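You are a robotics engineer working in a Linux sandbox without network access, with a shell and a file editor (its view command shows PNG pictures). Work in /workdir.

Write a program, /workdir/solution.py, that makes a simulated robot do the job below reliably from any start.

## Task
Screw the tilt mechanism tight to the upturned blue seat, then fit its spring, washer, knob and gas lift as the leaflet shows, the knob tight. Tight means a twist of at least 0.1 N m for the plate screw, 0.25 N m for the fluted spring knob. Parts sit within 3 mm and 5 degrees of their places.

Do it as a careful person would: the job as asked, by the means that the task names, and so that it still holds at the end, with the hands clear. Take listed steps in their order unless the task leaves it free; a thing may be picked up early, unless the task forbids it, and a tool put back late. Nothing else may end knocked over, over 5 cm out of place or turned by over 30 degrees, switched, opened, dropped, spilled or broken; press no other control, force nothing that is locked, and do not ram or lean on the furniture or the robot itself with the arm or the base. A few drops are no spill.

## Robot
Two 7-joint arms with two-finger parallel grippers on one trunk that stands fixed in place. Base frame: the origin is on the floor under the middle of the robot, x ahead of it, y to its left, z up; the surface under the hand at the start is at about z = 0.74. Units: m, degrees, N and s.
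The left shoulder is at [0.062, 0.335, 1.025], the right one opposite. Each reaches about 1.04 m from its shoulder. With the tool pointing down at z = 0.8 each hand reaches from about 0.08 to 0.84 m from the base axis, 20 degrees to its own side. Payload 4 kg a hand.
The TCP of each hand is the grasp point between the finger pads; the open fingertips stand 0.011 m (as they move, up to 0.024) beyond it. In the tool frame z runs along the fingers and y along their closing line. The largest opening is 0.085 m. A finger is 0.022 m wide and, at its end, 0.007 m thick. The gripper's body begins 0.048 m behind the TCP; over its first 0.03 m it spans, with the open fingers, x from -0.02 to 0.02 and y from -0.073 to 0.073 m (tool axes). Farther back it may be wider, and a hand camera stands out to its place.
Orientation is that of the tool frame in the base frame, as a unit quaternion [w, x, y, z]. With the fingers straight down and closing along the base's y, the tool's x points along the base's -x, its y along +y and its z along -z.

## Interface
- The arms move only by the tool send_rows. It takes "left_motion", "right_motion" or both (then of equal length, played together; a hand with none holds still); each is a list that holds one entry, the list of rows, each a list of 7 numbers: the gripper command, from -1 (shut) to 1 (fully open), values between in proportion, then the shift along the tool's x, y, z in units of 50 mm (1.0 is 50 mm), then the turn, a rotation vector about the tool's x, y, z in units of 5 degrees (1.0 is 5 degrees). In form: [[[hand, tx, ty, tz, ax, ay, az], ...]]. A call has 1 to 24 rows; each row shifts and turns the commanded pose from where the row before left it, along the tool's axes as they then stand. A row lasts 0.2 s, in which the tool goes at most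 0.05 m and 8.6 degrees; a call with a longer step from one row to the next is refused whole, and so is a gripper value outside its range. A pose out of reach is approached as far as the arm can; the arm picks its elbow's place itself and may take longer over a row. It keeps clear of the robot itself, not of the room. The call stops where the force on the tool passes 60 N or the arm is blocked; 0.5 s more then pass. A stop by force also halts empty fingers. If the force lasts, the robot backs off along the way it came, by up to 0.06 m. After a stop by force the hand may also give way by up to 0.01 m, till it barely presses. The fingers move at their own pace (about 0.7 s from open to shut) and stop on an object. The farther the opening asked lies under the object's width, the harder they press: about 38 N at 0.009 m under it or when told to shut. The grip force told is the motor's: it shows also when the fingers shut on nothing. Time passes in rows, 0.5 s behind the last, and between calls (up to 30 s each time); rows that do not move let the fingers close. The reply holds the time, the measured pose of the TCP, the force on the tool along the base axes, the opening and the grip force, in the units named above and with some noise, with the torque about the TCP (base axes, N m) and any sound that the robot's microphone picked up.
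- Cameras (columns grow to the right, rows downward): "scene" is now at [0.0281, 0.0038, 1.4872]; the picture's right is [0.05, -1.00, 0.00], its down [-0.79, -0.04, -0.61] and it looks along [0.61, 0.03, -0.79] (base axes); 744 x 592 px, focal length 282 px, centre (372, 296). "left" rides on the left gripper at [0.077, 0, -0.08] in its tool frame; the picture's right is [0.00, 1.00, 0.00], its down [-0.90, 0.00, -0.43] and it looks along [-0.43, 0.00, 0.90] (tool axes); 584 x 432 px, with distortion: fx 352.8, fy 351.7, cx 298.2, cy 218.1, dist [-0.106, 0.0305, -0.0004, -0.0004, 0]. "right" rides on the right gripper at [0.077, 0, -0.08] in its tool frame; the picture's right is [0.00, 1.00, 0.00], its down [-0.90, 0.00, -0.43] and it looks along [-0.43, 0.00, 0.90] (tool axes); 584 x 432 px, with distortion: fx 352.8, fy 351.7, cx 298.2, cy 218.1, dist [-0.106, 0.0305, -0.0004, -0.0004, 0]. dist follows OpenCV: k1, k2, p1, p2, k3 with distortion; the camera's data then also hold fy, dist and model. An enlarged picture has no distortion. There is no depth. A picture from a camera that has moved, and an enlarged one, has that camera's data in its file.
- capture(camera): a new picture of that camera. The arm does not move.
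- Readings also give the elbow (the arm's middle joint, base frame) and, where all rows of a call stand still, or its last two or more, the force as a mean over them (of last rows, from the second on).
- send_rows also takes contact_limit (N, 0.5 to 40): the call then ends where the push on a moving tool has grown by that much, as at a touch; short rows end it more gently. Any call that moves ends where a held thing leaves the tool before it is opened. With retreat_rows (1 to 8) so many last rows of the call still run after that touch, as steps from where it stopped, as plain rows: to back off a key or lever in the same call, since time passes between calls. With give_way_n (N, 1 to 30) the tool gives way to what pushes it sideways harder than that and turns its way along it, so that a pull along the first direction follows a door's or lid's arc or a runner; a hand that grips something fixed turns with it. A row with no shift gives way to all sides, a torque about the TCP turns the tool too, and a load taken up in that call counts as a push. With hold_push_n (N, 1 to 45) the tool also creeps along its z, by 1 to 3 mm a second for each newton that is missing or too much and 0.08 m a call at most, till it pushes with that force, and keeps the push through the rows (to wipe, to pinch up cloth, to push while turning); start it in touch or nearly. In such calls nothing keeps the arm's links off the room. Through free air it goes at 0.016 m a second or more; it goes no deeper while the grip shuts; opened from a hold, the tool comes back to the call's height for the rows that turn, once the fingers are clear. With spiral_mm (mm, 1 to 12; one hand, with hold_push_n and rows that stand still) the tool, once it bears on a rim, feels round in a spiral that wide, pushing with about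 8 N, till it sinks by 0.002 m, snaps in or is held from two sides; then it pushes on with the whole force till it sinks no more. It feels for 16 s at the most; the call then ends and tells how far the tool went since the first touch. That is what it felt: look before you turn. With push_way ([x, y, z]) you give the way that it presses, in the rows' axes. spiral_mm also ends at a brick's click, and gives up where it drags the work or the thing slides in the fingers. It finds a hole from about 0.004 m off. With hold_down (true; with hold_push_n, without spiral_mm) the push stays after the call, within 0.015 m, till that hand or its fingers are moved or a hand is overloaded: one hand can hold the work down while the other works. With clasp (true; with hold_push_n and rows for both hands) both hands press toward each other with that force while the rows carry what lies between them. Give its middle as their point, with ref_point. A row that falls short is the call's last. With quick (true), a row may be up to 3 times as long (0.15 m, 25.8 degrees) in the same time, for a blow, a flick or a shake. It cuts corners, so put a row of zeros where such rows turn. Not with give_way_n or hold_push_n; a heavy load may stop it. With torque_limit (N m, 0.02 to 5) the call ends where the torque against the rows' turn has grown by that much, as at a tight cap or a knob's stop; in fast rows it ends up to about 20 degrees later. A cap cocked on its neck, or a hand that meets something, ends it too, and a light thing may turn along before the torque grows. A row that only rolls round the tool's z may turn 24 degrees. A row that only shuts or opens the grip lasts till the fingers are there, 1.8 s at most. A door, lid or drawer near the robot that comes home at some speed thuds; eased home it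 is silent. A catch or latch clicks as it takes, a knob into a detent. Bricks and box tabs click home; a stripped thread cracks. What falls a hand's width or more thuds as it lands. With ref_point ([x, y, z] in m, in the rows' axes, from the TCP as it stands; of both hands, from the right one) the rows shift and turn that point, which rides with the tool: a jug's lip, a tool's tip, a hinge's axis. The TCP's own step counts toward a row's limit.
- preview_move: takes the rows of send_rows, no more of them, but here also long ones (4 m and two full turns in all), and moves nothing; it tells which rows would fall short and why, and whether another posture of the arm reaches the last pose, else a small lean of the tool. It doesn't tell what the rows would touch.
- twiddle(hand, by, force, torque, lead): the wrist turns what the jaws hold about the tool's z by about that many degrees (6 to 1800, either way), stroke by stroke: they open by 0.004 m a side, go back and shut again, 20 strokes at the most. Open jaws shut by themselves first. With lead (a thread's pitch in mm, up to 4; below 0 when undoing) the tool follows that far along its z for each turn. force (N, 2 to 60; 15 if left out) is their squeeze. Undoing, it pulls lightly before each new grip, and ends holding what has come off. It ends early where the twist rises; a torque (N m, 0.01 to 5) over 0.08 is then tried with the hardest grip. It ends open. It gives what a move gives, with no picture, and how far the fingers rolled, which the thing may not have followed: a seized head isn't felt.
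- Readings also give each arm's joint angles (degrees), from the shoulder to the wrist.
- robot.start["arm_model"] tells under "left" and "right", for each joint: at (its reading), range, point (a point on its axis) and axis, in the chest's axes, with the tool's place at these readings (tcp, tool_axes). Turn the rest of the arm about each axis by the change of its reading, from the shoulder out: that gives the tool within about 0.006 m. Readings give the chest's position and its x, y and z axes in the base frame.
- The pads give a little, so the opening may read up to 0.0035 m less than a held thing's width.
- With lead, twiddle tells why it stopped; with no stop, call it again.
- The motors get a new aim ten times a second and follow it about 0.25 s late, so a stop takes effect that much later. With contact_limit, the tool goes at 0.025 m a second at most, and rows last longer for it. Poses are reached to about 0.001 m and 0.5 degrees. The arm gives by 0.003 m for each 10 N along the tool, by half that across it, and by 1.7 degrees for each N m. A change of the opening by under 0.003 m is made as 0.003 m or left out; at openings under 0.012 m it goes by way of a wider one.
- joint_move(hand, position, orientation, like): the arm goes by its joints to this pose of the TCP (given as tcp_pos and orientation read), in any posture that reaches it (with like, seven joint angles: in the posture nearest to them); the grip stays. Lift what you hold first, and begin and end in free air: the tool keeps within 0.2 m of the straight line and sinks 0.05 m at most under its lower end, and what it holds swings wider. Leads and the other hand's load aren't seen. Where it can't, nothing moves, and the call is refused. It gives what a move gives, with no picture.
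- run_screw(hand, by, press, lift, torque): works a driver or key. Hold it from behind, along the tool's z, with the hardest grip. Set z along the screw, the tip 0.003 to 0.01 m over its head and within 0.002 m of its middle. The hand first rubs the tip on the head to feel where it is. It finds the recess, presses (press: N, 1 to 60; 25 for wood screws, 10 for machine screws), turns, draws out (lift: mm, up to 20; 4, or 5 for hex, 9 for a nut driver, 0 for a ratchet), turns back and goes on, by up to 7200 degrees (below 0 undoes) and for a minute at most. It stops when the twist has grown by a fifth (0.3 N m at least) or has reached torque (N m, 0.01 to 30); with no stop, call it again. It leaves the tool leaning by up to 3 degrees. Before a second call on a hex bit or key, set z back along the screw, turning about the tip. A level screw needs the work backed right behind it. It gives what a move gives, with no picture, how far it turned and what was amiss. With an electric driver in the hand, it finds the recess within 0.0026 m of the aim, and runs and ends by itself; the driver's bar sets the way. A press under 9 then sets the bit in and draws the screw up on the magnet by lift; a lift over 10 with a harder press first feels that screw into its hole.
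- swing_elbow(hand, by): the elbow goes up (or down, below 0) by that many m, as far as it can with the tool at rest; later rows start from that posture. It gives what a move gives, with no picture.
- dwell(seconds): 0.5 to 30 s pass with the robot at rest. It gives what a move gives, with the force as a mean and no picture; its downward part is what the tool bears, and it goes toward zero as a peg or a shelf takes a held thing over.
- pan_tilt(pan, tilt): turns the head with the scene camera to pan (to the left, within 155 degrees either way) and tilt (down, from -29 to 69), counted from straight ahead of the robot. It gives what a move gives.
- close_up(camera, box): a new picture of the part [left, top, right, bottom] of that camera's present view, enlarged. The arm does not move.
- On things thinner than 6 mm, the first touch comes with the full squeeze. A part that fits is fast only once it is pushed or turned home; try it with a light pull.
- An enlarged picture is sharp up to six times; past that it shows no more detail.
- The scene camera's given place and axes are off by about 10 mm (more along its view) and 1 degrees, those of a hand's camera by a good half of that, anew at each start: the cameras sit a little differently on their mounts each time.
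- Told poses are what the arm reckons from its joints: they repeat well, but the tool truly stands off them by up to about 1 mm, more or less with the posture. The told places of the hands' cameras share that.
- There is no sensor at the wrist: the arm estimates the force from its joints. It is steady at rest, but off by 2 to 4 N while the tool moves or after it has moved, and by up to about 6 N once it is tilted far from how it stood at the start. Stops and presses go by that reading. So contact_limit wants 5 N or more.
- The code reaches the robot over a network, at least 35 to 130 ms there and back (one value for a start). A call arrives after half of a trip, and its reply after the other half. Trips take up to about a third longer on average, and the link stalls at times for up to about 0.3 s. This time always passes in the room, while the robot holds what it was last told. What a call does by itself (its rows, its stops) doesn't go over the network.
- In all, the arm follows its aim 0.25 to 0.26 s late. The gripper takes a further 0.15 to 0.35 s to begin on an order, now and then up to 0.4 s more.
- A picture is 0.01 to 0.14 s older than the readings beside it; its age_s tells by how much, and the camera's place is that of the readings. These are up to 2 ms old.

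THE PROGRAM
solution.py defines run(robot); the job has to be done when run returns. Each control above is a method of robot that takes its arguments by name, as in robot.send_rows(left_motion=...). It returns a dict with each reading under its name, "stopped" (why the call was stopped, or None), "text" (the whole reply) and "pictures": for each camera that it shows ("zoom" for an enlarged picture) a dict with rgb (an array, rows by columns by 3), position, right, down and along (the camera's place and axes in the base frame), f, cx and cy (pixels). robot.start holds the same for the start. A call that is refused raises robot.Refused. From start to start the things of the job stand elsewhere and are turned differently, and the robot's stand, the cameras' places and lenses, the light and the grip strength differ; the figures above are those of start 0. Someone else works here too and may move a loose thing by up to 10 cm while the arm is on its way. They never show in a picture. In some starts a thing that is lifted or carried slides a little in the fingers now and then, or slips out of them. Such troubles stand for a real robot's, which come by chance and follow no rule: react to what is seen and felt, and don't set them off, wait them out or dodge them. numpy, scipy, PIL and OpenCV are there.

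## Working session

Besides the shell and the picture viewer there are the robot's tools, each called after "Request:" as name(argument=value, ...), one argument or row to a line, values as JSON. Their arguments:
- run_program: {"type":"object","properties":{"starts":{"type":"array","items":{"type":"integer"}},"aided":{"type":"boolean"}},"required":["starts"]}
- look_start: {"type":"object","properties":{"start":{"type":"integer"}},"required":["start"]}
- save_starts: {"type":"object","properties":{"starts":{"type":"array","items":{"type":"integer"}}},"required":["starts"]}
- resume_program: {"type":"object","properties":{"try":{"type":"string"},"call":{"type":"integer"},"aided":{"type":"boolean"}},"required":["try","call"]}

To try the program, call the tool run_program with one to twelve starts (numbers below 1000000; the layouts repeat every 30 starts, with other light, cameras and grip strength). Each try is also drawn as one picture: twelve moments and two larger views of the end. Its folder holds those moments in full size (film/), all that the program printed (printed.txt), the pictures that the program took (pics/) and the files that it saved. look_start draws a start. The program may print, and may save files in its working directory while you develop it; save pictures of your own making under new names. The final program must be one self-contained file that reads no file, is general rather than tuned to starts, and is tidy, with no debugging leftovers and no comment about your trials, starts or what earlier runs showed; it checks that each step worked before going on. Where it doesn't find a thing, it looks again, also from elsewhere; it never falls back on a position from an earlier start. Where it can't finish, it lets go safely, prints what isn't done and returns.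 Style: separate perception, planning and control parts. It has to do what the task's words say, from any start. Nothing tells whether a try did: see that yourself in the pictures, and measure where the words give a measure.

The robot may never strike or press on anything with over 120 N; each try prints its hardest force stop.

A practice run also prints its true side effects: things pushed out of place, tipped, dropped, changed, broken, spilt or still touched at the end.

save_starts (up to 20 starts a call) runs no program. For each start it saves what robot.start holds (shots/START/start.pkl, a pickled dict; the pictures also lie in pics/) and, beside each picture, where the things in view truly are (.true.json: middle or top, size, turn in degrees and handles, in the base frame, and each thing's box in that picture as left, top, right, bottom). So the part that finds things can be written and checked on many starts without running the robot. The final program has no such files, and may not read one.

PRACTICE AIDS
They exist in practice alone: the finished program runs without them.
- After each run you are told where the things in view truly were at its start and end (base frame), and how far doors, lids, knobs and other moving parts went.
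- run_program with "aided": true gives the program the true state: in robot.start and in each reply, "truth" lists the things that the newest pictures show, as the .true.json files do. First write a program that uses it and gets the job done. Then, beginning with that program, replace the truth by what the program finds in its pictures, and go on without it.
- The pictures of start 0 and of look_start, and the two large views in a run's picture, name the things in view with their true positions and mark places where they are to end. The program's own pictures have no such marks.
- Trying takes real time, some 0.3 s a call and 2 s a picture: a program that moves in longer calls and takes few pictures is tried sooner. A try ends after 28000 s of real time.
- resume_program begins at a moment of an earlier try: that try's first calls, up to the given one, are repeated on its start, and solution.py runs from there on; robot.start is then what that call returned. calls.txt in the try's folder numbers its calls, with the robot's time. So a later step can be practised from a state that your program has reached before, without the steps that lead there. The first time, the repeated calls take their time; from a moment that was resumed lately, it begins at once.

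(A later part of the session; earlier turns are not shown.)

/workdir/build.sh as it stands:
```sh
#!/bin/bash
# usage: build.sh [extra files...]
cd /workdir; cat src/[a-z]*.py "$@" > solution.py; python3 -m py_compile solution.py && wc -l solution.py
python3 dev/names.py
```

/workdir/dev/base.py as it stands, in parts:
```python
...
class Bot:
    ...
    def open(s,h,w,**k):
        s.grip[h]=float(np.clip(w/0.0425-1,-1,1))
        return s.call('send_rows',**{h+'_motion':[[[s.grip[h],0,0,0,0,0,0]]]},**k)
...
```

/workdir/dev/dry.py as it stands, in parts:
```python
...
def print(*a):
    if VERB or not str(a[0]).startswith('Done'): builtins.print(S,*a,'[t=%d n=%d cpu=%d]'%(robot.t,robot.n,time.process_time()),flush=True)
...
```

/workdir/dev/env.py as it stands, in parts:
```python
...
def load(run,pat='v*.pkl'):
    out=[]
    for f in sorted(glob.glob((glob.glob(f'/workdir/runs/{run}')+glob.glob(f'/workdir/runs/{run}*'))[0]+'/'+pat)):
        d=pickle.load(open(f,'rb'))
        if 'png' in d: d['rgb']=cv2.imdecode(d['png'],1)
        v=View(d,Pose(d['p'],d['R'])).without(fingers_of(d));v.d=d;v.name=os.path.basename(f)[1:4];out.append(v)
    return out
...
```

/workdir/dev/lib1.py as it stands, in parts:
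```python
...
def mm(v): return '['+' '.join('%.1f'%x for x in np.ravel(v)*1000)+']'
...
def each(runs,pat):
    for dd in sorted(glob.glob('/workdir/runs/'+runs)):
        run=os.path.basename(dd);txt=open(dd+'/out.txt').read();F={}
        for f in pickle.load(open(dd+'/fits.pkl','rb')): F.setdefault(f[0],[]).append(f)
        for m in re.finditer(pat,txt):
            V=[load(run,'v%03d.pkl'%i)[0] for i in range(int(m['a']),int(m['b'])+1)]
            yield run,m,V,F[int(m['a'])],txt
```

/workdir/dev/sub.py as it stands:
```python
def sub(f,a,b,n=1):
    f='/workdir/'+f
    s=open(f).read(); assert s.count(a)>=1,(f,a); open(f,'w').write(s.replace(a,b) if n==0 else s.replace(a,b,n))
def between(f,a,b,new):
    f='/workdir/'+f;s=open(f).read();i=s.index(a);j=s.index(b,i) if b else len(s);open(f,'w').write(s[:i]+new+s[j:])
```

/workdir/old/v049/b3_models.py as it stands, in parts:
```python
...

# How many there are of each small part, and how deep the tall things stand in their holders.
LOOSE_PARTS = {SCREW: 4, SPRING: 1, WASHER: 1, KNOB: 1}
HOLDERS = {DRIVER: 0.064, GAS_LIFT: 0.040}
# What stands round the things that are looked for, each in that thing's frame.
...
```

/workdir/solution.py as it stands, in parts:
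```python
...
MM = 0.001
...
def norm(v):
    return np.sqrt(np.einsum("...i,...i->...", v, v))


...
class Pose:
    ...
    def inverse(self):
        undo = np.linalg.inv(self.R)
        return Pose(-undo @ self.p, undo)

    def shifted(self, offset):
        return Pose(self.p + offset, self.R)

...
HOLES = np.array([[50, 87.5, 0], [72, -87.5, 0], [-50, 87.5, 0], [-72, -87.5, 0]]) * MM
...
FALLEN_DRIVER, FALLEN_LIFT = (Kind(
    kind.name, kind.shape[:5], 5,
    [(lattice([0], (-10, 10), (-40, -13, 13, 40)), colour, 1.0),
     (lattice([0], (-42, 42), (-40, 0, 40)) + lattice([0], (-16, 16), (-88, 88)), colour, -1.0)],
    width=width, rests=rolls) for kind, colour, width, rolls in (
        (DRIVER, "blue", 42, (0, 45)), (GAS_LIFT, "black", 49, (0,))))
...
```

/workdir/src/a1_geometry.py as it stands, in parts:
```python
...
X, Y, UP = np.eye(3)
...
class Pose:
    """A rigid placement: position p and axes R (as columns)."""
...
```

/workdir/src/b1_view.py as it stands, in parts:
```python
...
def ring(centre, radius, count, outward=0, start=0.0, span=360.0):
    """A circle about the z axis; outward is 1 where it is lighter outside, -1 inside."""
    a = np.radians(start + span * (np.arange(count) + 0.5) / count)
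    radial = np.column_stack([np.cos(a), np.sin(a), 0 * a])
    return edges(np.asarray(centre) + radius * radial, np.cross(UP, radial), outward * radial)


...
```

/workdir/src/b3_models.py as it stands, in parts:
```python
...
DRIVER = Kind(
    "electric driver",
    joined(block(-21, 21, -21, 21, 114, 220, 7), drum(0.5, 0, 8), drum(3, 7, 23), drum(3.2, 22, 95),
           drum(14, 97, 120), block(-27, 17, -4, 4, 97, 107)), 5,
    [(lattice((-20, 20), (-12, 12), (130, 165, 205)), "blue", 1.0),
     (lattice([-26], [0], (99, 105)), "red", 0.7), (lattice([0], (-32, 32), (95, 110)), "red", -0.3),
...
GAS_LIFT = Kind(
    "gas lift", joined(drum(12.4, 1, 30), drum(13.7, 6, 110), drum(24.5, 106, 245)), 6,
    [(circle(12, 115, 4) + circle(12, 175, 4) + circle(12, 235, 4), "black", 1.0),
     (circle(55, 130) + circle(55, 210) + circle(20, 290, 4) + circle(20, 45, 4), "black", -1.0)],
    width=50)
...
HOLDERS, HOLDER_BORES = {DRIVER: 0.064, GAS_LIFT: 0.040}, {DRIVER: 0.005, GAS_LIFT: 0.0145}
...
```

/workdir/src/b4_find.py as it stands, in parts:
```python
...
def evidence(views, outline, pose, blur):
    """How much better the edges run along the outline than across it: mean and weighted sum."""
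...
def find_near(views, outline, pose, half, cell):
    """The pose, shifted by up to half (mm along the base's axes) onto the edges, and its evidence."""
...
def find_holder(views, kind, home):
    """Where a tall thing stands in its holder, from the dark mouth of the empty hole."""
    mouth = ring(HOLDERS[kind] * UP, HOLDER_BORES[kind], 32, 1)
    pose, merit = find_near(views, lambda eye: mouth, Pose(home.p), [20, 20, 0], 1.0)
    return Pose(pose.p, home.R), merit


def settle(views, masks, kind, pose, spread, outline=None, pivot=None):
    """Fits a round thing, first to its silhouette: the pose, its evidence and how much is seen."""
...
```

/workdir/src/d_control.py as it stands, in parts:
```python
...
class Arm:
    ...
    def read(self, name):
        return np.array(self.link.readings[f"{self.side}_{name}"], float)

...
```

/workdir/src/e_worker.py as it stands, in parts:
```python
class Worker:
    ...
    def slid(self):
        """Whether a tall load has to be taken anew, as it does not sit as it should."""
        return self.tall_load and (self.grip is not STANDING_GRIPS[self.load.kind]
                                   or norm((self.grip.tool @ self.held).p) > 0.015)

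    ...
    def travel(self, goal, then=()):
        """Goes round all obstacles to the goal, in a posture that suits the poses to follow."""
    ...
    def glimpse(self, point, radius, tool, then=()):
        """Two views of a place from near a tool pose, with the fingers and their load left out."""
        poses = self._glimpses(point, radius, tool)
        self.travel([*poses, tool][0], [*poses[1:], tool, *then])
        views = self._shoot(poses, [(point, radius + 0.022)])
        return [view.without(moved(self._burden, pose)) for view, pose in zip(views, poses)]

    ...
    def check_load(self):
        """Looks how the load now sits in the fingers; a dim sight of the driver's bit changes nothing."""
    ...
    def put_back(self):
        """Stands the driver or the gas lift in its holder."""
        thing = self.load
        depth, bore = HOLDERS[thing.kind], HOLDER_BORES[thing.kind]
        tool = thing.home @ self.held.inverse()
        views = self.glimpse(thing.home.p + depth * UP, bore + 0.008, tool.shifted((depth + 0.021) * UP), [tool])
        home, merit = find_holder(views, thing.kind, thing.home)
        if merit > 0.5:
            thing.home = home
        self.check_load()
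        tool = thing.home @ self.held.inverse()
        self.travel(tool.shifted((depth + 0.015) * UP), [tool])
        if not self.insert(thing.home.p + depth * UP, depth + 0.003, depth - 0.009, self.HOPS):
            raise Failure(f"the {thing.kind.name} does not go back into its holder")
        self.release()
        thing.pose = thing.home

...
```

```bash
cd /workdir && cat dev/fits.py && cat dev/hook.py | head -80 && ls -d runs/054* 2>/dev/null; ls; cat dev/lib1.py; sed -n 150,260p src/b4_find.py
```

```text
# usage: fits.py RUN v1 v2 ... : shows the views with last fitted outlines
exec(open('/workdir/dev/env.py').read())
run=sys.argv[1];ids=[];cols=3;w=584;raw=False
for a in sys.argv[2:]:
    if a.startswith('c'): cols=int(a[1:])
    elif a.startswith('w'): w=int(a[1:])
    elif a=='raw': raw=True
    elif '-' in a: ids+=list(range(int(a.split('-')[0]),int(a.split('-')[1])+1))
    else: ids.append(int(a))
d=(glob.glob(f'/workdir/runs/{run}')+glob.glob(f'/workdir/runs/{run}*'))[0]
F=pickle.load(open(d+'/fits.pkl','rb')) if os.path.exists(d+'/fits.pkl') else []
ims=[]
for i in ids:
    v=load(run,'v%03d.pkl'%i)[0];im=draw(v)
    if not raw:
        for f in [f for f in F if f[0]==i][-1:]: draw(v,f[1],im=im,r=2 if w<500 else 1)
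    ims.append(label(im,'%d %s'%(i,v.d['tag'])))
show(ims,min(cols,len(ims)),w)

# ---------------- dev hook ----------------
import pickle,time,traceback,sys,os,builtins
np.set_printoptions(precision=4,suppress=True,linewidth=200);cv2.setNumThreads(1)
TRACE=open('trace.txt','w');OUT=open('out.txt','w');NV=[0];LINK=[None];JOB=[None];TR={}
def P(*a): builtins.print('%d'%getattr(LINK[0],'n',0),*a,file=OUT,flush=True)
def print(*a):
    P('##',*a,'t=%d'%LINK[0].readings['time_s'])
    if str(a[0]).startswith('Done'): snap(a[0])
    else:
        e=sys.exc_info()[1]
        if e and not isinstance(e,Failure): P(traceback.format_exc())
        builtins.print(*a);MIS[0]+=1
        if MIS[0]>=MIS[1]: JOB[0].stand_clear=lambda:None;raise SystemExit_()
class SystemExit_(Exception): pass
MIS=[0,9]
def mm(v): return '['+' '.join('%.1f'%x for x in np.ravel(v)*1000)+']'
def extra(o):
    return [l[:160] for l in o['text'].split('\n') if l.strip() and not l.startswith(('time_s','left_','right_','chest','head pan','left joints','right joints'))]
_call=Link.call
def call(s,control,**k):
    LINK[0]=s;s.n=getattr(s,'n',0)+1
    try: o=_call(s,control,**k)
    except Failure as e: P('  refused',str(e)[:60],'like' in k and (np.round(s.readings[k['hand']+'_joint angles']).astype(int),np.round(k['like']).astype(int)));raise
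    if 'left_tcp_pos' in o:
        h=k.get('hand') or ('left' if 'left_motion' in k else 'right')
        builtins.print(s.n,'%.1f'%o['time_s'],control,h[0],len(k.get(h+'_motion',[[]])[0]),{a:b for a,b in k.items() if not a.endswith('motion') and a not in('like','orientation','position','hand','push_way')} or '',mm(o[h+'_tcp_pos']),'F',o[h+'_contact_force'],'T',o[h+'_wrist_torque'],'op',mm(o[h+'_opening']),str(o['stopped'] or '')[:40],file=TRACE,flush=True)
    if o.get('truth'):
        s.truth=o['truth']
    if control=='preview_move':
        if 'would fall short' in str(o): P('  preview',str(o['text'])[:150].replace('\n',' '))
    elif control not in('close_up','capture'):
        e=[x for x in extra(o) if 'heard' in x or 'stop' not in x.lower()[:12]]
        if control=='joint_move': P('  joint_move',k['hand'],np.round(o[k['hand']+'_joint angles']).astype(int))
        if (o['stopped'] and not 'contact_limit' in k) or any('heard' in x for x in e) or (o['stopped'] and 'left the' in o['stopped']): P('  ',control,str(o['stopped'])[:150],[x for x in e if 'heard' in x])
    return o
Link.call=call
NAMES={'seat':'blue task seat','tilt mechanism':'small tilt mechanism','parts board':'knob board','electric driver':'electric cross screwdriver','gas lift':'short gas lift','screw':'plate screw','spring':'tilt spring','washer':'spring washer','knob':'fluted spring knob'}
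def true(name): return [t for t in getattr(LINK[0],'truth',None) or [] if t['name']==NAMES.get(name,name)]
def vs(kind,pose):
    c=pose(kind.middle+(0.04*X if kind is MECHANISM else 0));T=true(kind.name)
    if not T: return 'no truth'
    t=min(T,key=lambda t:norm(c-t['centre']));return 'err %s tilt %.0f/%s'%(mm(c-t['centre']),pose.tilt,t.get('tilt'))
def keep(view,tag,**k):
    NV[0]+=1;s=LINK[0];view.name=NV[0]
    pickle.dump(dict(png=cv2.imencode('.png',view.rgb.astype(np.uint8))[1],f=view.f,cx=view.centre[0]+.5,cy=view.centre[1]+.5,p=view.pose.p,R=view.pose.R,tag=tag,n=s.n,truth=getattr(s,'truth',None),
      readings={a:b for a,b in s.readings.items() if a not in('pictures','truth','text','arm_model')},**k),open(f'v{NV[0]:03d}.pkl','wb'))
    return view
_look=Arm.look
def look(s,point=None,half=0.05):
    f=sys._getframe(1)
    while f.f_code.co_name in('_shoot','<listcomp>','survey','try_survey','wrapped'): f=f.f_back
    return keep(_look(s,point,half),s.side[0]+' '+f.f_code.co_name,mount=(s.mount.p,s.mount.R),point=point)
Arm.look=look
def spy(owner,name,after=None,before=None):
    f=owner[name] if isinstance(owner,dict) else getattr(owner,name)
    def wrapped(*a,**k):
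        if before: before(*a,**k)
        r=f(*a,**k)
        if after: after(r,*a,**k)
        return r
    if isinstance(owner,dict): owner[name]=wrapped
    else: setattr(owner,name,wrapped)
G=globals();FITS=[]
def vn(views): return 'v%d-%d'%(views[0].name,views[-1].name)
def fit(views,outline,pose,guess=None):
    for v in views: FITS.append((v.name,placed(outline(pose.inverse()(v.eye)),pose)[:,:3].astype(np.float32),guess and (guess.p,guess.R),(pose.p,pose.R)))
    pickle.dump(FITS,open('fits.pkl','wb'))
def pitch_of(t): return round(np.degrees(np.arcsin(-t.R[2,0])))
spy(G,'find_mount',lambda r,*a:P('mount',mm(r[0].p-MOUNT.p),'%.2f'%r[1]))
spy(G,'find_level',lambda r,V,k,g,h,y,o=None,**kw:(fit(V,o or k.outline,r[0],g),P('level',k.name,vn(V),mm(r[0].p),'%.1f'%r[0].yaw,'q %.2f'%r[1],vs(k,r[0]))))
spy(G,'find_round',lambda r,V,k,m,*a,**kw:(fit(V,k.outline,r[0],Pose(m)),P('round',k.name,vn(V),mm(r[0](k.middle)),'from',mm(m-r[0](k.middle)),'q %.2f'%r[1],vs(k,r[0]))))
spy(G,'find_near',lambda r,V,o,p,*a:P(' near: no views') if not V else (fit(V,o,r[0],p),P(' near',sys._getframe(2).f_code.co_name,vn(V),mm(r[0].p-p.p),'q %.2f'%r[1])))
spy(G,'find_held',lambda r,v,k,p,pv:HUSH[0] or (fit([v],k.outline,r[0],p),P(' held',k.name,vn([v]),'foot',mm(r[0].p-p.p),'turn %.1f'%angle(r[0].axis,p.axis),'q %.2f'%r[1],vs(k,r[0]))))
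spy(G,'find_sunk',lambda r,v,k,p:(fit([v],k.outline,r[0],p),P(' sunk',k.name,vn([v]),'foot',mm(r[0].p-p.p),'q %.2f'%r[1],vs(k,r[0]))))
spy(G,'plan_fitting',lambda r,*a:r[0] and P('plan',r[0].side,r[0].thing.kind.name,mm(r[0].thing.middle),'final' if r[1] else 'rest','cost %.1f'%r[0].cost,pitch_of(r[0].take),pitch_of(r[0].leave),'w',mm(r[0].grip.width)))
spy(Worker,'take',lambda r,s,t,g,tool:P(' took',t.kind.name,'op',mm(s.arm.opening),'off',mm(s.arm.pose.p-tool.p),'F',s.arm.force))
LOW={}
spy(Worker,'lower',lambda r,s,z,*a:LOW.update(n=LOW['n']+1) if 'n' in LOW else P('  lower to',mm(z),'foot',mm(s.foot),'F',s.arm.force))
spy(Worker,'insert',lambda r,s,m,d,e,h,*a:P('  insert',r,'taps',TAPS.pop('n',0),TAPS.pop('z',''),'foot-mouth',mm(s.foot-m)),lambda s,m,*a:TAPS.update(n=0,z='',m=m,w=s))
runs/054_start63
__pycache__
build.sh
dev
old
pics
runs
shots
solution.py
src
start0
tab.py
import re
exec(open('/workdir/dev/env.py').read())
cv2.setNumThreads(1)
NAMES={'seat':'blue task seat','tilt mechanism':'small tilt mechanism','parts board':'knob board','electric driver':'electric cross screwdriver','gas lift':'short gas lift','screw':'plate screw','spring':'tilt spring','washer':'spring washer','knob':'fluted spring knob'}
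K={k.name:k for k in list(globals().values())[::-1] if isinstance(k,Kind)}
def mm(v): return '['+' '.join('%.1f'%x for x in np.ravel(v)*1000)+']'
def err(V,k,pose):
    c=pose(k.middle+(0.04*X if k is MECHANISM else 0));T=[t for t in V[0].d['truth'] or [] if t['name']==NAMES[k.name]]
    return mm(c-min(T,key=lambda t:norm(c-t['centre']))['centre']) if T else '-'
def each(runs,pat):
    for dd in sorted(glob.glob('/workdir/runs/'+runs)):
        run=os.path.basename(dd);txt=open(dd+'/out.txt').read();F={}
        for f in pickle.load(open(dd+'/fits.pkl','rb')): F.setdefault(f[0],[]).append(f)
        for m in re.finditer(pat,txt):
            V=[load(run,'v%03d.pkl'%i)[0] for i in range(int(m['a']),int(m['b'])+1)]
            yield run,m,V,F[int(m['a'])],txt
        pose = try_poses(views, outline, poses, box_offsets([half, half, 0], MM), MM)[0]
    for model, reaches in ((outline, [2, 1, 0.6]), (finer or outline, [0.6, 0.45, 0.35])):
        pose = fit_pose(views, model, pose, [3, 3, 0, 0, 0, 1], reaches)
    return (Pose(level(pose.p, guess.p[2]), turn(UP, pose.yaw)),
            evidence(views, outline, pose, 0.25 * MM)[0])


def find_near(views, outline, pose, half, cell):
    """The pose, shifted by up to half (mm along the base's axes) onto the edges, and its evidence."""
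    if not views:
        return pose, 0.0
    pose = try_shifts(views, outline, pose, box_offsets(np.array(half) * MM, cell * MM), cell * MM)
    pose = fit_pose(views, outline, pose, np.r_[np.minimum(half, 1.5), 0, 0, 0],
                    cell * np.array([1.6, 1, 0.6]), Pose(pose.p))
    return pose, evidence(views, outline, pose, 0.3 * cell * MM)[0]


def find_hole(views, mechanism, hole, empty=True):
    """The plate's pose near one of its holes; the height comes from the weave of the seat."""
    points = grid(mechanism(hole), 0.045, 0.045, 0.7 * MM).reshape(-1, 3)
    points = points[distance(moved(MECHANISM.shape, mechanism), points) > 0.008]
    for view in views:
        points = points[view.shows(points)]
    rises = np.arange(-30, 31) * 0.1 * MM
    if len(views) == 2 and len(points) > 300:
        a, b = (view.weave(points + rises[:, None, None] * UP) for view in views)
        match = (a * b).sum(1) / (norm(a) * norm(b) + 1e-9)
        mechanism = mechanism.shifted(rises[match.argmax()] * UP * (match.max() > 0.25))
    if not empty:
        views = [view.without(moved(drum(7.5, 3, 14), Pose(mechanism(hole)))) for view in views]
    return find_near(views, lambda eye: corner_edges(eye, hole, empty), mechanism, [8, 8, 0], 0.8)


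def find_weave(bare_views, bare_seat, views, mechanism):
    """The seat's pose under the mechanism, from how its weave lay round the near holes, or None."""
    pitch, reach, bores = 0.2 * MM, 100, []

    def overlap(a, b):
        middle = tuple(slice(n // 2 - reach, n // 2 + reach + 1) for n in a.shape)
        return signal.correlate(b, a, "same", "fft")[middle]

    for bare, view, hole in zip(bare_views, views, HOLES[2:]):
        patch = grid(hole, 0.045, 0.045, pitch)
        old = bare.weave(bare_seat(patch)).astype(float)
        new = view.without(grown(moved(MECHANISM.shape, mechanism), 2 * MM)).weave(mechanism(patch))
        power = overlap(old ** 2, 1.0 * (new != 0)) * overlap(1.0 * (old != 0), new ** 2)
        match = overlap(old, new) / np.sqrt(np.maximum(power, 0.1 * power.max() + 1e-9))
        if match.max() < 0.56:
            return None
        shift = pitch * (np.array(np.unravel_index(match.argmax(), match.shape)) - reach)
        bores.append(mechanism(hole + level(shift, 0)))
    axes = turn(UP, bearing(bores[0] - bores[1]) - bearing(HOLES[2] - HOLES[3]))
    return Pose(np.mean(bores, 0) - axes @ HOLES[2:].mean(0), axes)


def find_stud(views, mechanism):
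    return find_near(views, stud_edges, mechanism, [8, 8, 1.6], 0.8)


def find_socket(views, mechanism):
    return find_near(views, socket_edges, mechanism, [8, 8, 1.6], 0.8)


def find_holder(views, kind, home):
    """Where a tall thing stands in its holder, from the dark mouth of the empty hole."""
    mouth = ring(HOLDERS[kind] * UP, HOLDER_BORES[kind], 32, 1)
    pose, merit = find_near(views, lambda eye: mouth, Pose(home.p), [20, 20, 0], 1.0)
    return Pose(pose.p, home.R), merit


def settle(views, masks, kind, pose, spread, outline=None, pivot=None):
    """Fits a round thing, first to its silhouette: the pose, its evidence and how much is seen."""
    outline, step = outline or kind.outline, kind.spacing / MM
    for pictures, reaches in ((masks, [1.2, 0.7]), (masks, [0.45]), (views, [0.5, 0.4, 0.27])):
        pose = fit_pose(pictures, outline, pose, spread, step * np.array(reaches),
                        Pose(pose(kind.middle if pivot is None else pivot)))
    fine = evidence(views, outline, pose, 0.12 * kind.spacing)
    coarse = evidence(masks, outline, pose, 0.27 * kind.spacing)
    return pose, (fine[0] + coarse[0]) / 2, (fine[1] + coarse[1]) / 2


def at_tilt(kind, pose, tilt):
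    """The pose of a round thing with the same middle and heading at another tilt."""
    return leaning(kind, pose(kind.middle), turn(UP, bearing(pose.axis)) @ turn(Y, tilt) @ UP)


def sunk(kind, pose, ground):
    """How far the thing reaches under the ground, its outermost millimetres not counted."""
    points = pose(kind.skin)
    under = np.min([ground(points + offset) for offset in circle(1.5 * MM, 0, 4)], 0)
    return (under - points[:, 2]).max()


def credit(views, kind, pose, ground):
    """From 0 to 1, whether a thing stands out of the ground and fills its mask, if any, and no more."""
    if not kind.mask:
        points = pose(kind.skin)
        return ramp(np.mean(points[:, 2] < ground(points) - 4 * MM), 0.3, 0.15)

    def masked(points):
        return np.concatenate([
            sample(view.feature(kind.mask, pose.p), view.project(points))[view.shows(points)]
            for view in views])

    axis = pose(np.linspace(0.08, 0.92, 11)[:, None] * kind.length * UP)
    inside = np.minimum(masked(axis[axis[:, 2] > ground(axis)]) / 0.5, 1)
    outside = masked(pose(kind.middle + np.array(circle(0.8 * kind.width, MM, 12))))
    return (ramp(inside.sum() / max(len(inside), 3 * len(views)), 0.7, 0.95)
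            * ramp(outside.sum() / max(len(outside), 1), 0.8, 0.5)
            * ramp(sunk(kind, pose, ground), 0.016, 0.011))
```

```bash
cd /workdir && grep -n "find_holder" runs/054_start63/out.txt; cat dev/env.py; cat > /tmp/bore.py <<'EOF'
exec(open('/workdir/dev/lib1.py').read())
for run,m,V,F,txt in each('054*',r'near find_holder v(?P<a>\d+)-(?P<b>\d+)'):
    g=Pose(*F[-1][2]);out=[]
    for r in (0.0035,0.004,0.0043,0.0046,0.005,0.0055):
        mouth=ring(HOLDERS[DRIVER]*UP,r,32,1)
        p,q=find_near(V,lambda e:mouth,g,[20,20,0],1.0)
        out.append('%.1f: %.2f %s'%(r*1000,q,mm((p.p-g.p)[:2])))
    print(m['a'],' | '.join(out))
EOF
python3 /tmp/bore.py
```

```text
17:93  near find_holder v16-17 [1.9 0.1 -0.0] q 0.56
33:142  near find_holder v27-28 [-8.3 4.9 0.0] q 0.61
50:235  near find_holder v38-39 [11.6 -4.1 -0.0] q 0.57
import pickle,sys,glob,json,os,time
for _f in sorted(glob.glob('/workdir/src/[a-c]*.py')): exec(compile(open(_f).read(),_f,'exec'))
np.set_printoptions(precision=4,suppress=True,linewidth=170)
def toolpose(o,h,z=None):
    w,x,y,zz=o[h+'_orientation']; T=Pose(o[h+'_tcp_pos'],Rotation.from_quat([x,y,zz,w]).as_matrix())
    if z is not None: T=Pose(T.p,camera_pose(z).R@MOUNT.R.T)
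    return T
def draw(view,outline=None,col=(255,0,0),im=None,gamma=0.6,r=1):
    if im is None: im=np.ascontiguousarray((255*(view.rgb/255.)**gamma).astype(np.uint8))
    if outline is not None:
        for u,v in view.project(np.atleast_2d(outline)[:,:3]):
            if abs(u)<5000 and abs(v)<5000: cv2.circle(im,(int(round(u*8)),int(round(v*8))),8*r,col,-1,cv2.LINE_AA,3)
    return im
def show(ims,cols=3,w=584,name='s'):
    ims=[cv2.resize(i,(w,int(i.shape[0]*w/i.shape[1])),interpolation=cv2.INTER_AREA) for i in ims];h=max(i.shape[0] for i in ims)
    W=np.zeros((h*((len(ims)+cols-1)//cols),w*cols,3),np.uint8)
    for k,i in enumerate(ims): W[k//cols*h:k//cols*h+i.shape[0],k%cols*w:k%cols*w+w]=i if i.ndim==3 else i[...,None]
    cv2.imwrite(f'/workdir/pics/{name}.png',W[...,::-1])
def label(im,t): cv2.putText(im,str(t),(4,16),0,0.55,(255,255,0),2); return im
def load(run,pat='v*.pkl'):
    out=[]
    for f in sorted(glob.glob((glob.glob(f'/workdir/runs/{run}')+glob.glob(f'/workdir/runs/{run}*'))[0]+'/'+pat)):
        d=pickle.load(open(f,'rb'))
        if 'png' in d: d['rgb']=cv2.imdecode(d['png'],1)
        v=View(d,Pose(d['p'],d['R'])).without(fingers_of(d));v.d=d;v.name=os.path.basename(f)[1:4];out.append(v)
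    return out
def sheet(V,cols=4,w=480,gamma=0.7): show([label(draw(v,gamma=gamma),v.name+' '+v.d['tag']) for v in V],cols,w)

def fingers_of(d):
    if d.get('mount') is None: return ()
    T=Pose(d['p'],d['R'])@Pose(*d['mount']).inverse();r=d['readings']
    side=min(('left','right'),key=lambda h:norm(T.p-r[h+'_tcp_pos']))
    d['tool']=T;d['side']=side;d['opening']=r[side+'_opening']
    return moved(joined(*finger_shapes(r[side+'_opening'])),T)
def truth_of(run): return pickle.load(open(f'/workdir/runs/{run}/truth.pkl','rb'))
16 3.5: 0.45 [-0.0 0.3] | 4.0: 0.43 [0.6 -0.1] | 4.3: 0.47 [2.6 -0.8] | 4.6: 0.47 [2.1 -0.6] | 5.0: 0.56 [1.9 0.1] | 5.5: 0.81 [2.3 0.4]
27 3.5: 0.47 [-10.3 5.0] | 4.0: 0.43 [-9.1 4.2] | 4.3: 0.45 [-8.7 4.2] | 4.6: 0.50 [-8.8 5.0] | 5.0: 0.61 [-8.3 4.9] | 5.5: 0.81 [-7.8 5.2]
38 3.5: 0.43 [9.8 -3.9] | 4.0: 0.39 [10.7 -4.6] | 4.3: 0.45 [10.7 -3.9] | 4.6: 0.48 [11.4 -4.5] | 5.0: 0.57 [11.6 -4.1] | 5.5: 0.83 [12.1 -3.7]
```

```bash
cd /workdir && sed -i 's/(0.0035,0.004,0.0043,0.0046,0.005,0.0055)/(0.0053,0.0055,0.0057,0.006,0.0063,0.0066,0.007)/' /tmp/bore.py && python3 /tmp/bore.py; grep -n "DRIVER" src/b3_models.py; sed -n 120,216p src/b3_models.py
```

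```text
16 5.3: 0.78 [2.2 0.4] | 5.5: 0.81 [2.3 0.4] | 5.7: 0.79 [2.3 0.4] | 6.0: 0.47 [2.6 -0.1] | 6.3: 0.39 [2.6 -0.5] | 6.6: 0.34 [2.7 -0.8] | 7.0: 0.30 [2.9 2.1]
27 5.3: 0.78 [-7.9 5.1] | 5.5: 0.81 [-7.8 5.2] | 5.7: 0.79 [-7.7 5.3] | 6.0: 0.49 [-7.3 4.8] | 6.3: 0.43 [-7.5 4.2] | 6.6: 0.39 [-7.6 6.4] | 7.0: 0.31 [-6.9 3.7]
38 5.3: 0.78 [12.0 -3.8] | 5.5: 0.83 [12.1 -3.7] | 5.7: 0.77 [12.2 -3.6] | 6.0: 0.47 [12.5 -4.3] | 6.3: 0.40 [12.5 -4.6] | 6.6: 0.37 [12.3 -2.5] | 7.0: 0.30 [12.5 -2.0]
146:DRIVER = Kind(
179:FALLEN_DRIVER, FALLEN_LIFT = (Kind(
184:        (DRIVER, "blue", 42, (0, 45)), (GAS_LIFT, "black", 49, (0,))))
185:FALLEN = {DRIVER: FALLEN_DRIVER, GAS_LIFT: FALLEN_LIFT}
190:HOLDERS, HOLDER_BORES = {DRIVER: 0.064, GAS_LIFT: 0.040}, {DRIVER: 0.005, GAS_LIFT: 0.0145}
196:    DRIVER: joined(block(-37, 37, -140, 54, -6, 64), drum(18, 64, 192, 0, -86))}
    [(lattice((-120, 0, 120), (-140, -50, 50, 140), [0]), "grey", 1.0),
     (lattice([-172], (-100, -50, 0, 50), [-25]), "blue", 0.3),
     (lattice((-200, 200), (-90, 0, 90), [-30]) + lattice((-90, 0, 90), (-215, 215), [-30]),
      "grey", -0.6)],
    insert_edges, NOTHING)
MECHANISM = Kind(
    "tilt mechanism",
    joined(block(-63, 63, 70, 101.5, 0, 2.7), block(-39, 39, -72, 72, 0, 2.7),
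           block(-84, 84, -101.5, -70, 0, 2.7), block(-26, 26, -71, 67, 0, 28, 5),
           drum(19.3, 20, 55.8, 0, 32.3), drum(11.4, 20, 36, 0, -53.6),
           drum(3.8, 20, 97.8, 0, -53.6), block(26, 125, 32, 42, 10, 34),
           block(118, 166, 21, 53, 18, 38)), 6,
    [(lattice((-50, 0, 50), [88], [3]) + lattice((-70, -30, 30, 70), [-85], [3])
      + lattice((-25, 25), (-40, 0, 40), [15]) + [[142, 37, 32]], "black", 1.0),
     (lattice((-65, 65), (-15, 15), [0]) + lattice((-40, 40), (-113, 113), [0])
      + [[-100, -85, 0], [100, -85, 0], [-80, 88, 0], [80, 88, 0]], "black", -1.0)],
    mechanism_edges, NOTHING, width=58)
DECOYS = joined(MECHANISM.shape[[4, 5, 6]], *(drum(4, 0, 3, *hole[:2] / MM) for hole in HOLES))
PARTS_BOARD = Kind(
    "parts board",
    joined(block(-100, 100, -100, 100, -9, -0.5), block(-89.5, -60.5, -88, 88, -5, 8.7, 2),
           drum(10.5, -5, 8, -10, 60), drum(9, -5, 9, -10, -60), drum(3, -5, 18, -10, -60)), 10,
    [(lattice((-88, -45, 25, 88), (-88, -30, 30, 88), [0]), "brown", 1.0),
     (lattice((-115, 115), (-60, 0, 60), [-9]) + lattice((-60, 0, 60), (-115, 115), [-9]),
      "brown", -1.0)],
    rack_edges, block(-100, 100, -100, 100, -9, -0.5))
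DRIVER = Kind(
    "electric driver",
    joined(block(-21, 21, -21, 21, 114, 220, 7), drum(0.5, 0, 8), drum(3, 7, 23), drum(3.2, 22, 95),
           drum(14, 97, 120), block(-27, 17, -4, 4, 97, 107)), 5,
    [(lattice((-20, 20), (-12, 12), (130, 165, 205)), "blue", 1.0),
     (lattice([-26], [0], (99, 105)), "red", 0.7), (lattice([0], (-32, 32), (95, 110)), "red", -0.3),
     (lattice([-35], (-40, -10, 20), (15, 50)), "brown", 0.6),
     (lattice([-35], [70], (15, 40)), "brown", -0.3)],
    bit_edges, width=42)
GAS_LIFT = Kind(
    "gas lift", joined(drum(12.4, 1, 30), drum(13.7, 6, 110), drum(24.5, 106, 245)), 6,
    [(circle(12, 115, 4) + circle(12, 175, 4) + circle(12, 235, 4), "black", 1.0),
     (circle(55, 130) + circle(55, 210) + circle(20, 290, 4) + circle(20, 45, 4), "black", -1.0)],
    width=50)
SCREW = Kind(
    "screw", joined(drum(2.1, 0, 3), drum(2.85, 1, 21), drum(5.45, 20, 22.9), drum(3.6, 21, 24)), 1.3,
    [(circle(3, 12, 4), "metal", 1.0), (circle(19, 12), "metal", -0.6)],
    width=11, tilts=(0, 17, 35, 52, 67, 82, 97, 112, 180), rests=(81.3, 180), mask="metal")
SPRING = Kind(
    "spring", joined(drum(14.6, 0, 41.5), drum(17, 2.3, 39.2)), 4,
    [(circle(12, 21), "metal", 0.8), (circle(9, 21), "white", -0.5),
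     (circle(36, 21), "metal", -0.8), (circle(36, 21), "white", 0.3)],
    face_rings((12, 0), (12, 41.5)), width=35, tilts=(0, 18, 36, 54, 72, 90), rests=(0, 90))
WASHER = Kind(
    "washer", drum(20.1, 0, 6.5), 3.5,
    [(circle(13, 6), "white", 1.0), (circle(27, 6), "white", -1.0)],
    face_rings((4.3, 0), (4.3, 6.5), count=12), width=40, tilts=(0, 14, 28, 45, 65))
KNOB = Kind(
    "knob", joined(drum(18.5, 0, 20), drum(25.8, 14.5, 44.3)), 4,
    [(circle(14, 28) + [[0, 0, 28]], "black", 1.0), (circle(42, 28), "black", -1.0)],
    face_rings((11.2, 44.4)), width=54, tilts=range(0, 181, 18), rests=(0, 180))
# The tall things once they have fallen over; their marks are counted from the middle of the body.
BODY = 0.17 * UP
FALLEN_DRIVER, FALLEN_LIFT = (Kind(
    kind.name, kind.shape[:5], 5,
    [(lattice([0], (-10, 10), (-40, -13, 13, 40)), colour, 1.0),
     (lattice([0], (-42, 42), (-40, 0, 40)) + lattice([0], (-16, 16), (-88, 88)), colour, -1.0)],
    width=width, rests=rolls) for kind, colour, width, rolls in (
        (DRIVER, "blue", 42, (0, 45)), (GAS_LIFT, "black", 49, (0,))))
FALLEN = {DRIVER: FALLEN_DRIVER, GAS_LIFT: FALLEN_LIFT}
UPRIGHT = {fallen: kind for kind, fallen in FALLEN.items()}

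# How many there are of each small part; the depth and the radius of the tall things' holders.
LOOSE_PARTS = {SCREW: 4, SPRING: 1, WASHER: 1, KNOB: 1}
HOLDERS, HOLDER_BORES = {DRIVER: 0.064, GAS_LIFT: 0.040}, {DRIVER: 0.005, GAS_LIFT: 0.0145}
# What stands round the things that are looked for, each in that thing's frame.
SURROUNDINGS = {
    SEAT: joined(block(210, 420, -220, 220, -55, 215), block(240, 500, -600, 600, -55, 70)),
    MECHANISM: block(-95, 235, -115, 115, -9, -0.5),
    GAS_LIFT: drum(26, 0, 40),
    DRIVER: joined(block(-37, 37, -140, 54, -6, 64), drum(18, 64, 192, 0, -86))}
# Where a small thing may be laid down: the middle and the half sizes of a patch in each frame.
SPARE_ROOM = {SEAT: ((-0.115, 0, 0), 0, 0.06), PARTS_BOARD: ((0.015, -0.07, 0), 0.075, 0.15)}


class Thing:
    """One thing of a kind, where it was last seen; home is where a tall one stands in its holder."""

    def __init__(self, kind, pose):
        self.kind, self.pose, self.home = kind, pose, pose
        self.sure = self.fitted = False
        self.lost_at = None
        self.failed, self.moves = [], 0

    @property
    def shape(self):
        return moved(self.kind.shape, self.pose)

    @property
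    def middle(self):
        return self.pose(self.kind.middle)
```

```bash
cd /workdir && cat > /tmp/ed.py <<'EOF'
exec(open('/workdir/dev/sub.py').read())
sub('src/b3_models.py','''# How many there are of each small part; the depth and the radius of the tall things' holders.''','''# How many there are of each small part, and how deep the tall things stand in their holders.''')
sub('src/b3_models.py','''HOLDERS, HOLDER_BORES = {DRIVER: 0.064, GAS_LIFT: 0.040}, {DRIVER: 0.005, GAS_LIFT: 0.0145}''','''HOLDERS = {DRIVER: 0.064, GAS_LIFT: 0.040}''')
sub('src/b4_find.py','''def find_holder(views, kind, home):
    """Where a tall thing stands in its holder, from the dark mouth of the empty hole."""
    mouth = ring(HOLDERS[kind] * UP, HOLDER_BORES[kind], 32, 1)
    pose, merit = find_near(views, lambda eye: mouth, Pose(home.p), [20, 20, 0], 1.0)
    return Pose(pose.p, home.R), merit
''','''def find_holder(views, home):
    """The driver's place in its holder, from the dark mouth of the empty hole, and its evidence."""
    mouth = ring(HOLDERS[DRIVER] * UP, 5.5 * MM, 32, 1)
    pose, merit = find_near(views, lambda eye: mouth, Pose(home.p), [20, 20, 0], 1.0)
    return Pose(pose.p, home.R), merit
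''')
sub('src/e_worker.py','''        """Stands the driver or the gas lift in its holder."""
        thing = self.load
        depth, bore = HOLDERS[thing.kind], HOLDER_BORES[thing.kind]
        tool = thing.home @ self.held.inverse()
        views = self.glimpse(thing.home.p + depth * UP, bore + 0.008, tool.shifted((depth + 0.021) * UP), [tool])
        home, merit = find_holder(views, thing.kind, thing.home)
        if merit > 0.5:
            thing.home = home
        self.check_load()
''','''        """Stands the driver or the gas lift in its holder; the driver's is light and may have slid."""
        thing, depth = self.load, HOLDERS[self.load.kind]
        tool = thing.home @ self.held.inverse()
        hover = tool.shifted((depth + 0.021) * UP)
        if thing.kind is DRIVER:
            views = self.glimpse(thing.home.p + depth * UP, 0.013, hover, [tool])
            home, merit = find_holder(views, thing.home)
            if merit > 0.6:
                thing.home = home
        else:
            self.travel(hover, [tool])
        self.check_load()
''')
EOF
python3 /tmp/ed.py && ./build.sh && awk 'length>108' solution.py | wc -l && awk '{ if (length>m) m=length } END {print m}' solution.py && cat dev/dryall.sh && grep -n "def ring" -A8 solution.py && grep -n "HOLDER_BORES" -r src dev | head
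```

```text
2930 solution.py
4
111
#!/bin/bash
cd /workdir; rm -f /tmp/dry/*; L=${@:-0 1 2 3 4 5 6 7 8 9 10 11 12 13 15 16 17 18 19 20 21 22 23 24 25 26 27 28 29}
echo $L | tr ' ' '\n' | xargs -P2 -I{} sh -c 'timeout 200 python3 dev/dry.py {} -v > /tmp/dry/{}.txt 2>&1'
cd /tmp/dry; for f in $(ls | sort -n); do grep -v "Done\|plan \|^  File\|^    [a-z~^]" $f | cut -c1-150 | awk '!s[substr($0,1,40)]++' | head -4; done
404:def ring(centre, radius, count, outward=0, start=0.0, span=360.0):
405-    """A circle about the z axis; outward is 1 where it is lighter outside, -1 inside."""
406-    a = np.radians(start + span * (np.arange(count) + 0.5) / count)
407-    radial = np.column_stack([np.cos(a), np.sin(a), 0 * a])
408-    return edges(np.asarray(centre) + radius * radial, np.cross(UP, radial), outward * radial)
409-
410-
411-def flanks(centre, radius, low, high, eye, count, top_radius=None):
412-    """The two contour lines of an upright cylinder or cone, as seen from the eye."""
```

```bash
cd /workdir && awk 'length>108 {print NR": "$0}' solution.py; head -60 solution.py; (time dev/dryall.sh 0 3 7 12 19 25) 2>&1 | tail -30
```

```text
1059:             pose, merit, amount = settle(views, masks, kind, pose, [1.5, 1.5, 0.4, 2, 2, 0], head, 0.021 * UP)
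1101:             rough.append((evidence([view], kind.outline, slid, 0.8 * MM)[1] * (1 - abs(degrees) / 150), slid))
1481:              for pitch in pitches for height in ((150, 135, 175) if kind is FALLEN_DRIVER else (165, 180, 150))
2599:         if len(self.screws) < 2 and (merit < 0.42 or norm(pose(HOLES) - mechanism.pose(HOLES)).max() > 0.004):
"""Assembles the tilt mechanism, its screws, spring, washer, knob and gas lift on a seat."""
import collections
import copy
import functools
import itertools

import cv2
import numpy as np
from scipy import ndimage, signal
from scipy.spatial.transform import Rotation

# ======================================================================================
# Geometry
# ======================================================================================

MM = 0.001
X, Y, UP = np.eye(3)


class Failure(Exception):
    """A step of the job did not work."""


def norm(v):
    return np.sqrt(np.einsum("...i,...i->...", v, v))


def unit(v):
    return np.asarray(v, float) / norm(v)[..., None]


def spin(vector):
    return cv2.Rodrigues(np.array(vector, float))[0]


def turn(axis, degrees):
    return spin(unit(axis) * np.radians(degrees))


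def rotvec(matrix):
    if np.ndim(matrix) == 2 and 1e-7 < 3 - np.trace(matrix) < 3.9:
        return cv2.Rodrigues(np.array(matrix, float))[0].ravel()
    return Rotation.from_matrix(matrix).as_rotvec()


def heading(degrees):
    return np.array([np.cos(np.radians(degrees)), np.sin(np.radians(degrees)), 0.0])


def bearing(v):
    return float(np.degrees(np.arctan2(v[1], v[0])))


def angle(a, b):
    return float(np.degrees(np.arccos(np.clip(unit(a) @ unit(b), -1, 1))))


def wrap(degrees, period=360.0):
    return (degrees + period / 2) % period - period / 2

0 END pics 150 joint moves 13 loaded 1 [t=839 n=831 cpu=34]
3 END pics 138 joint moves 13 loaded 1 [t=742 n=720 cpu=23]
7 END pics 142 joint moves 8 loaded 1 [t=741 n=755 cpu=30]
12 END pics 138 joint moves 14 loaded 0 [t=733 n=716 cpu=25]
19 END pics 142 joint moves 12 loaded 0 [t=774 n=765 cpu=26]
25 END pics 142 joint moves 15 loaded 1 [t=840 n=802 cpu=39]

real	1m40.897s
user	2m59.301s
sys	0m1.351s
```

```bash
cd /workdir && cat > /tmp/ed.py <<'EOF'
exec(open('/workdir/dev/sub.py').read())
sub('src/b4_find.py','''            pose, merit, amount = settle(views, masks, kind, pose, [1.5, 1.5, 0.4, 2, 2, 0], head, 0.021 * UP)''',
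'''            pose, merit, amount = settle(views, masks, kind, pose, [1.5, 1.5, 0.4, 2, 2, 0],
                                         head, 0.021 * UP)''')
sub('src/b4_find.py','''            rough.append((evidence([view], kind.outline, slid, 0.8 * MM)[1] * (1 - abs(degrees) / 150), slid))''',
'''            seen = evidence([view], kind.outline, slid, 0.8 * MM)[1]
            rough.append((seen * (1 - abs(degrees) / 150), slid))''')
sub('src/c3_grips.py','''             for pitch in pitches for height in ((150, 135, 175) if kind is FALLEN_DRIVER else (165, 180, 150))''',
'''             for pitch in pitches
             for height in ((150, 135, 175) if kind is FALLEN_DRIVER else (165, 180, 150))''')
sub('src/f_job.py','''        if len(self.screws) < 2 and (merit < 0.42 or norm(pose(HOLES) - mechanism.pose(HOLES)).max() > 0.004):''',
'''        slid = merit < 0.42 or norm(pose(HOLES) - mechanism.pose(HOLES)).max() > 0.004
        if slid and len(self.screws) < 2:''')
EOF
python3 /tmp/ed.py && grep -n "seen = evidence" -B14 -A12 src/b4_find.py && ./build.sh && awk 'length>108' solution.py | wc -l && dev/dryall.sh 1 8 && mkdir -p old/v055 && cp src/*.py old/v055/ && cp solution.py old/solution_v055.py && md5sum solution.py
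```

```text
325-    """The pose of a held thing that may have slid along its own axis, and its evidence."""
326-    pose = try_shifts([view], kind.outline, pose, np.arange(-36, 21)[:, None] * 0.5 * MM * pose.axis, MM)
327-    fitted = fit_pose([view], kind.outline, pose, [0.3, 0.15, 0.3, 0.3, 0, 0], [2, 1.5, 0.9, 0.6])
328-    return pose, evidence([view], kind.outline, fitted, 0.3 * MM)[0]
329-
330-
331-def find_slid(view, kind, pose, pivot):
332-    """The pose of a tall thing that may have slid or swung far between the jaws, and its evidence."""
333-    rough = []
334-    for degrees in range(-36, 37, 4):
335-        swung = pose.turned(turn(pose.R[:, 1], degrees), pose(pivot))
336-        for slide in np.arange(-0.02, kind.length - pivot[2], 0.03):
337-            slid = try_shifts([view], kind.outline, swung.shifted(-slide * swung.axis),
338-                              box_offsets([0.004, 0, 0.016], 2 * MM) @ swung.R.T, 2.5 * MM)
339:            seen = evidence([view], kind.outline, slid, 0.8 * MM)[1]
340-            rough.append((seen * (1 - abs(degrees) / 150), slid))
341-    results = [find_held(view, kind, slid, slid.inverse()(pose(pivot)))
342-               for _, slid in sorted(rough, key=lambda result: -result[0])[:3]]
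343-    return max(results, key=lambda result: result[1] - 0.004 * angle(result[0].axis, pose.axis))
344-
345-
346-def find_bit(views, pose, pivot):
347-    """The exact pose of the held driver, from the lower edge of its body and the tip of its bit."""
348-    pivot, bit = pose(pivot), functools.partial(bit_edges, count=12)
349-    edge = line([-0.017, -0.013, 0.1143], [-0.017, 0.013, 0.1143], 12)
350-    for half in (0.009, 0.003):
351-        pose = try_shifts(views[:1], lambda eye: edge, pose,
2934 solution.py
0
1 END pics 142 joint moves 10 loaded 1 [t=751 n=762 cpu=29]
8 END pics 130 joint moves 9 loaded 0 [t=691 n=682 cpu=20]
539121c15de40505c3f550472cb0e02f  solution.py
```

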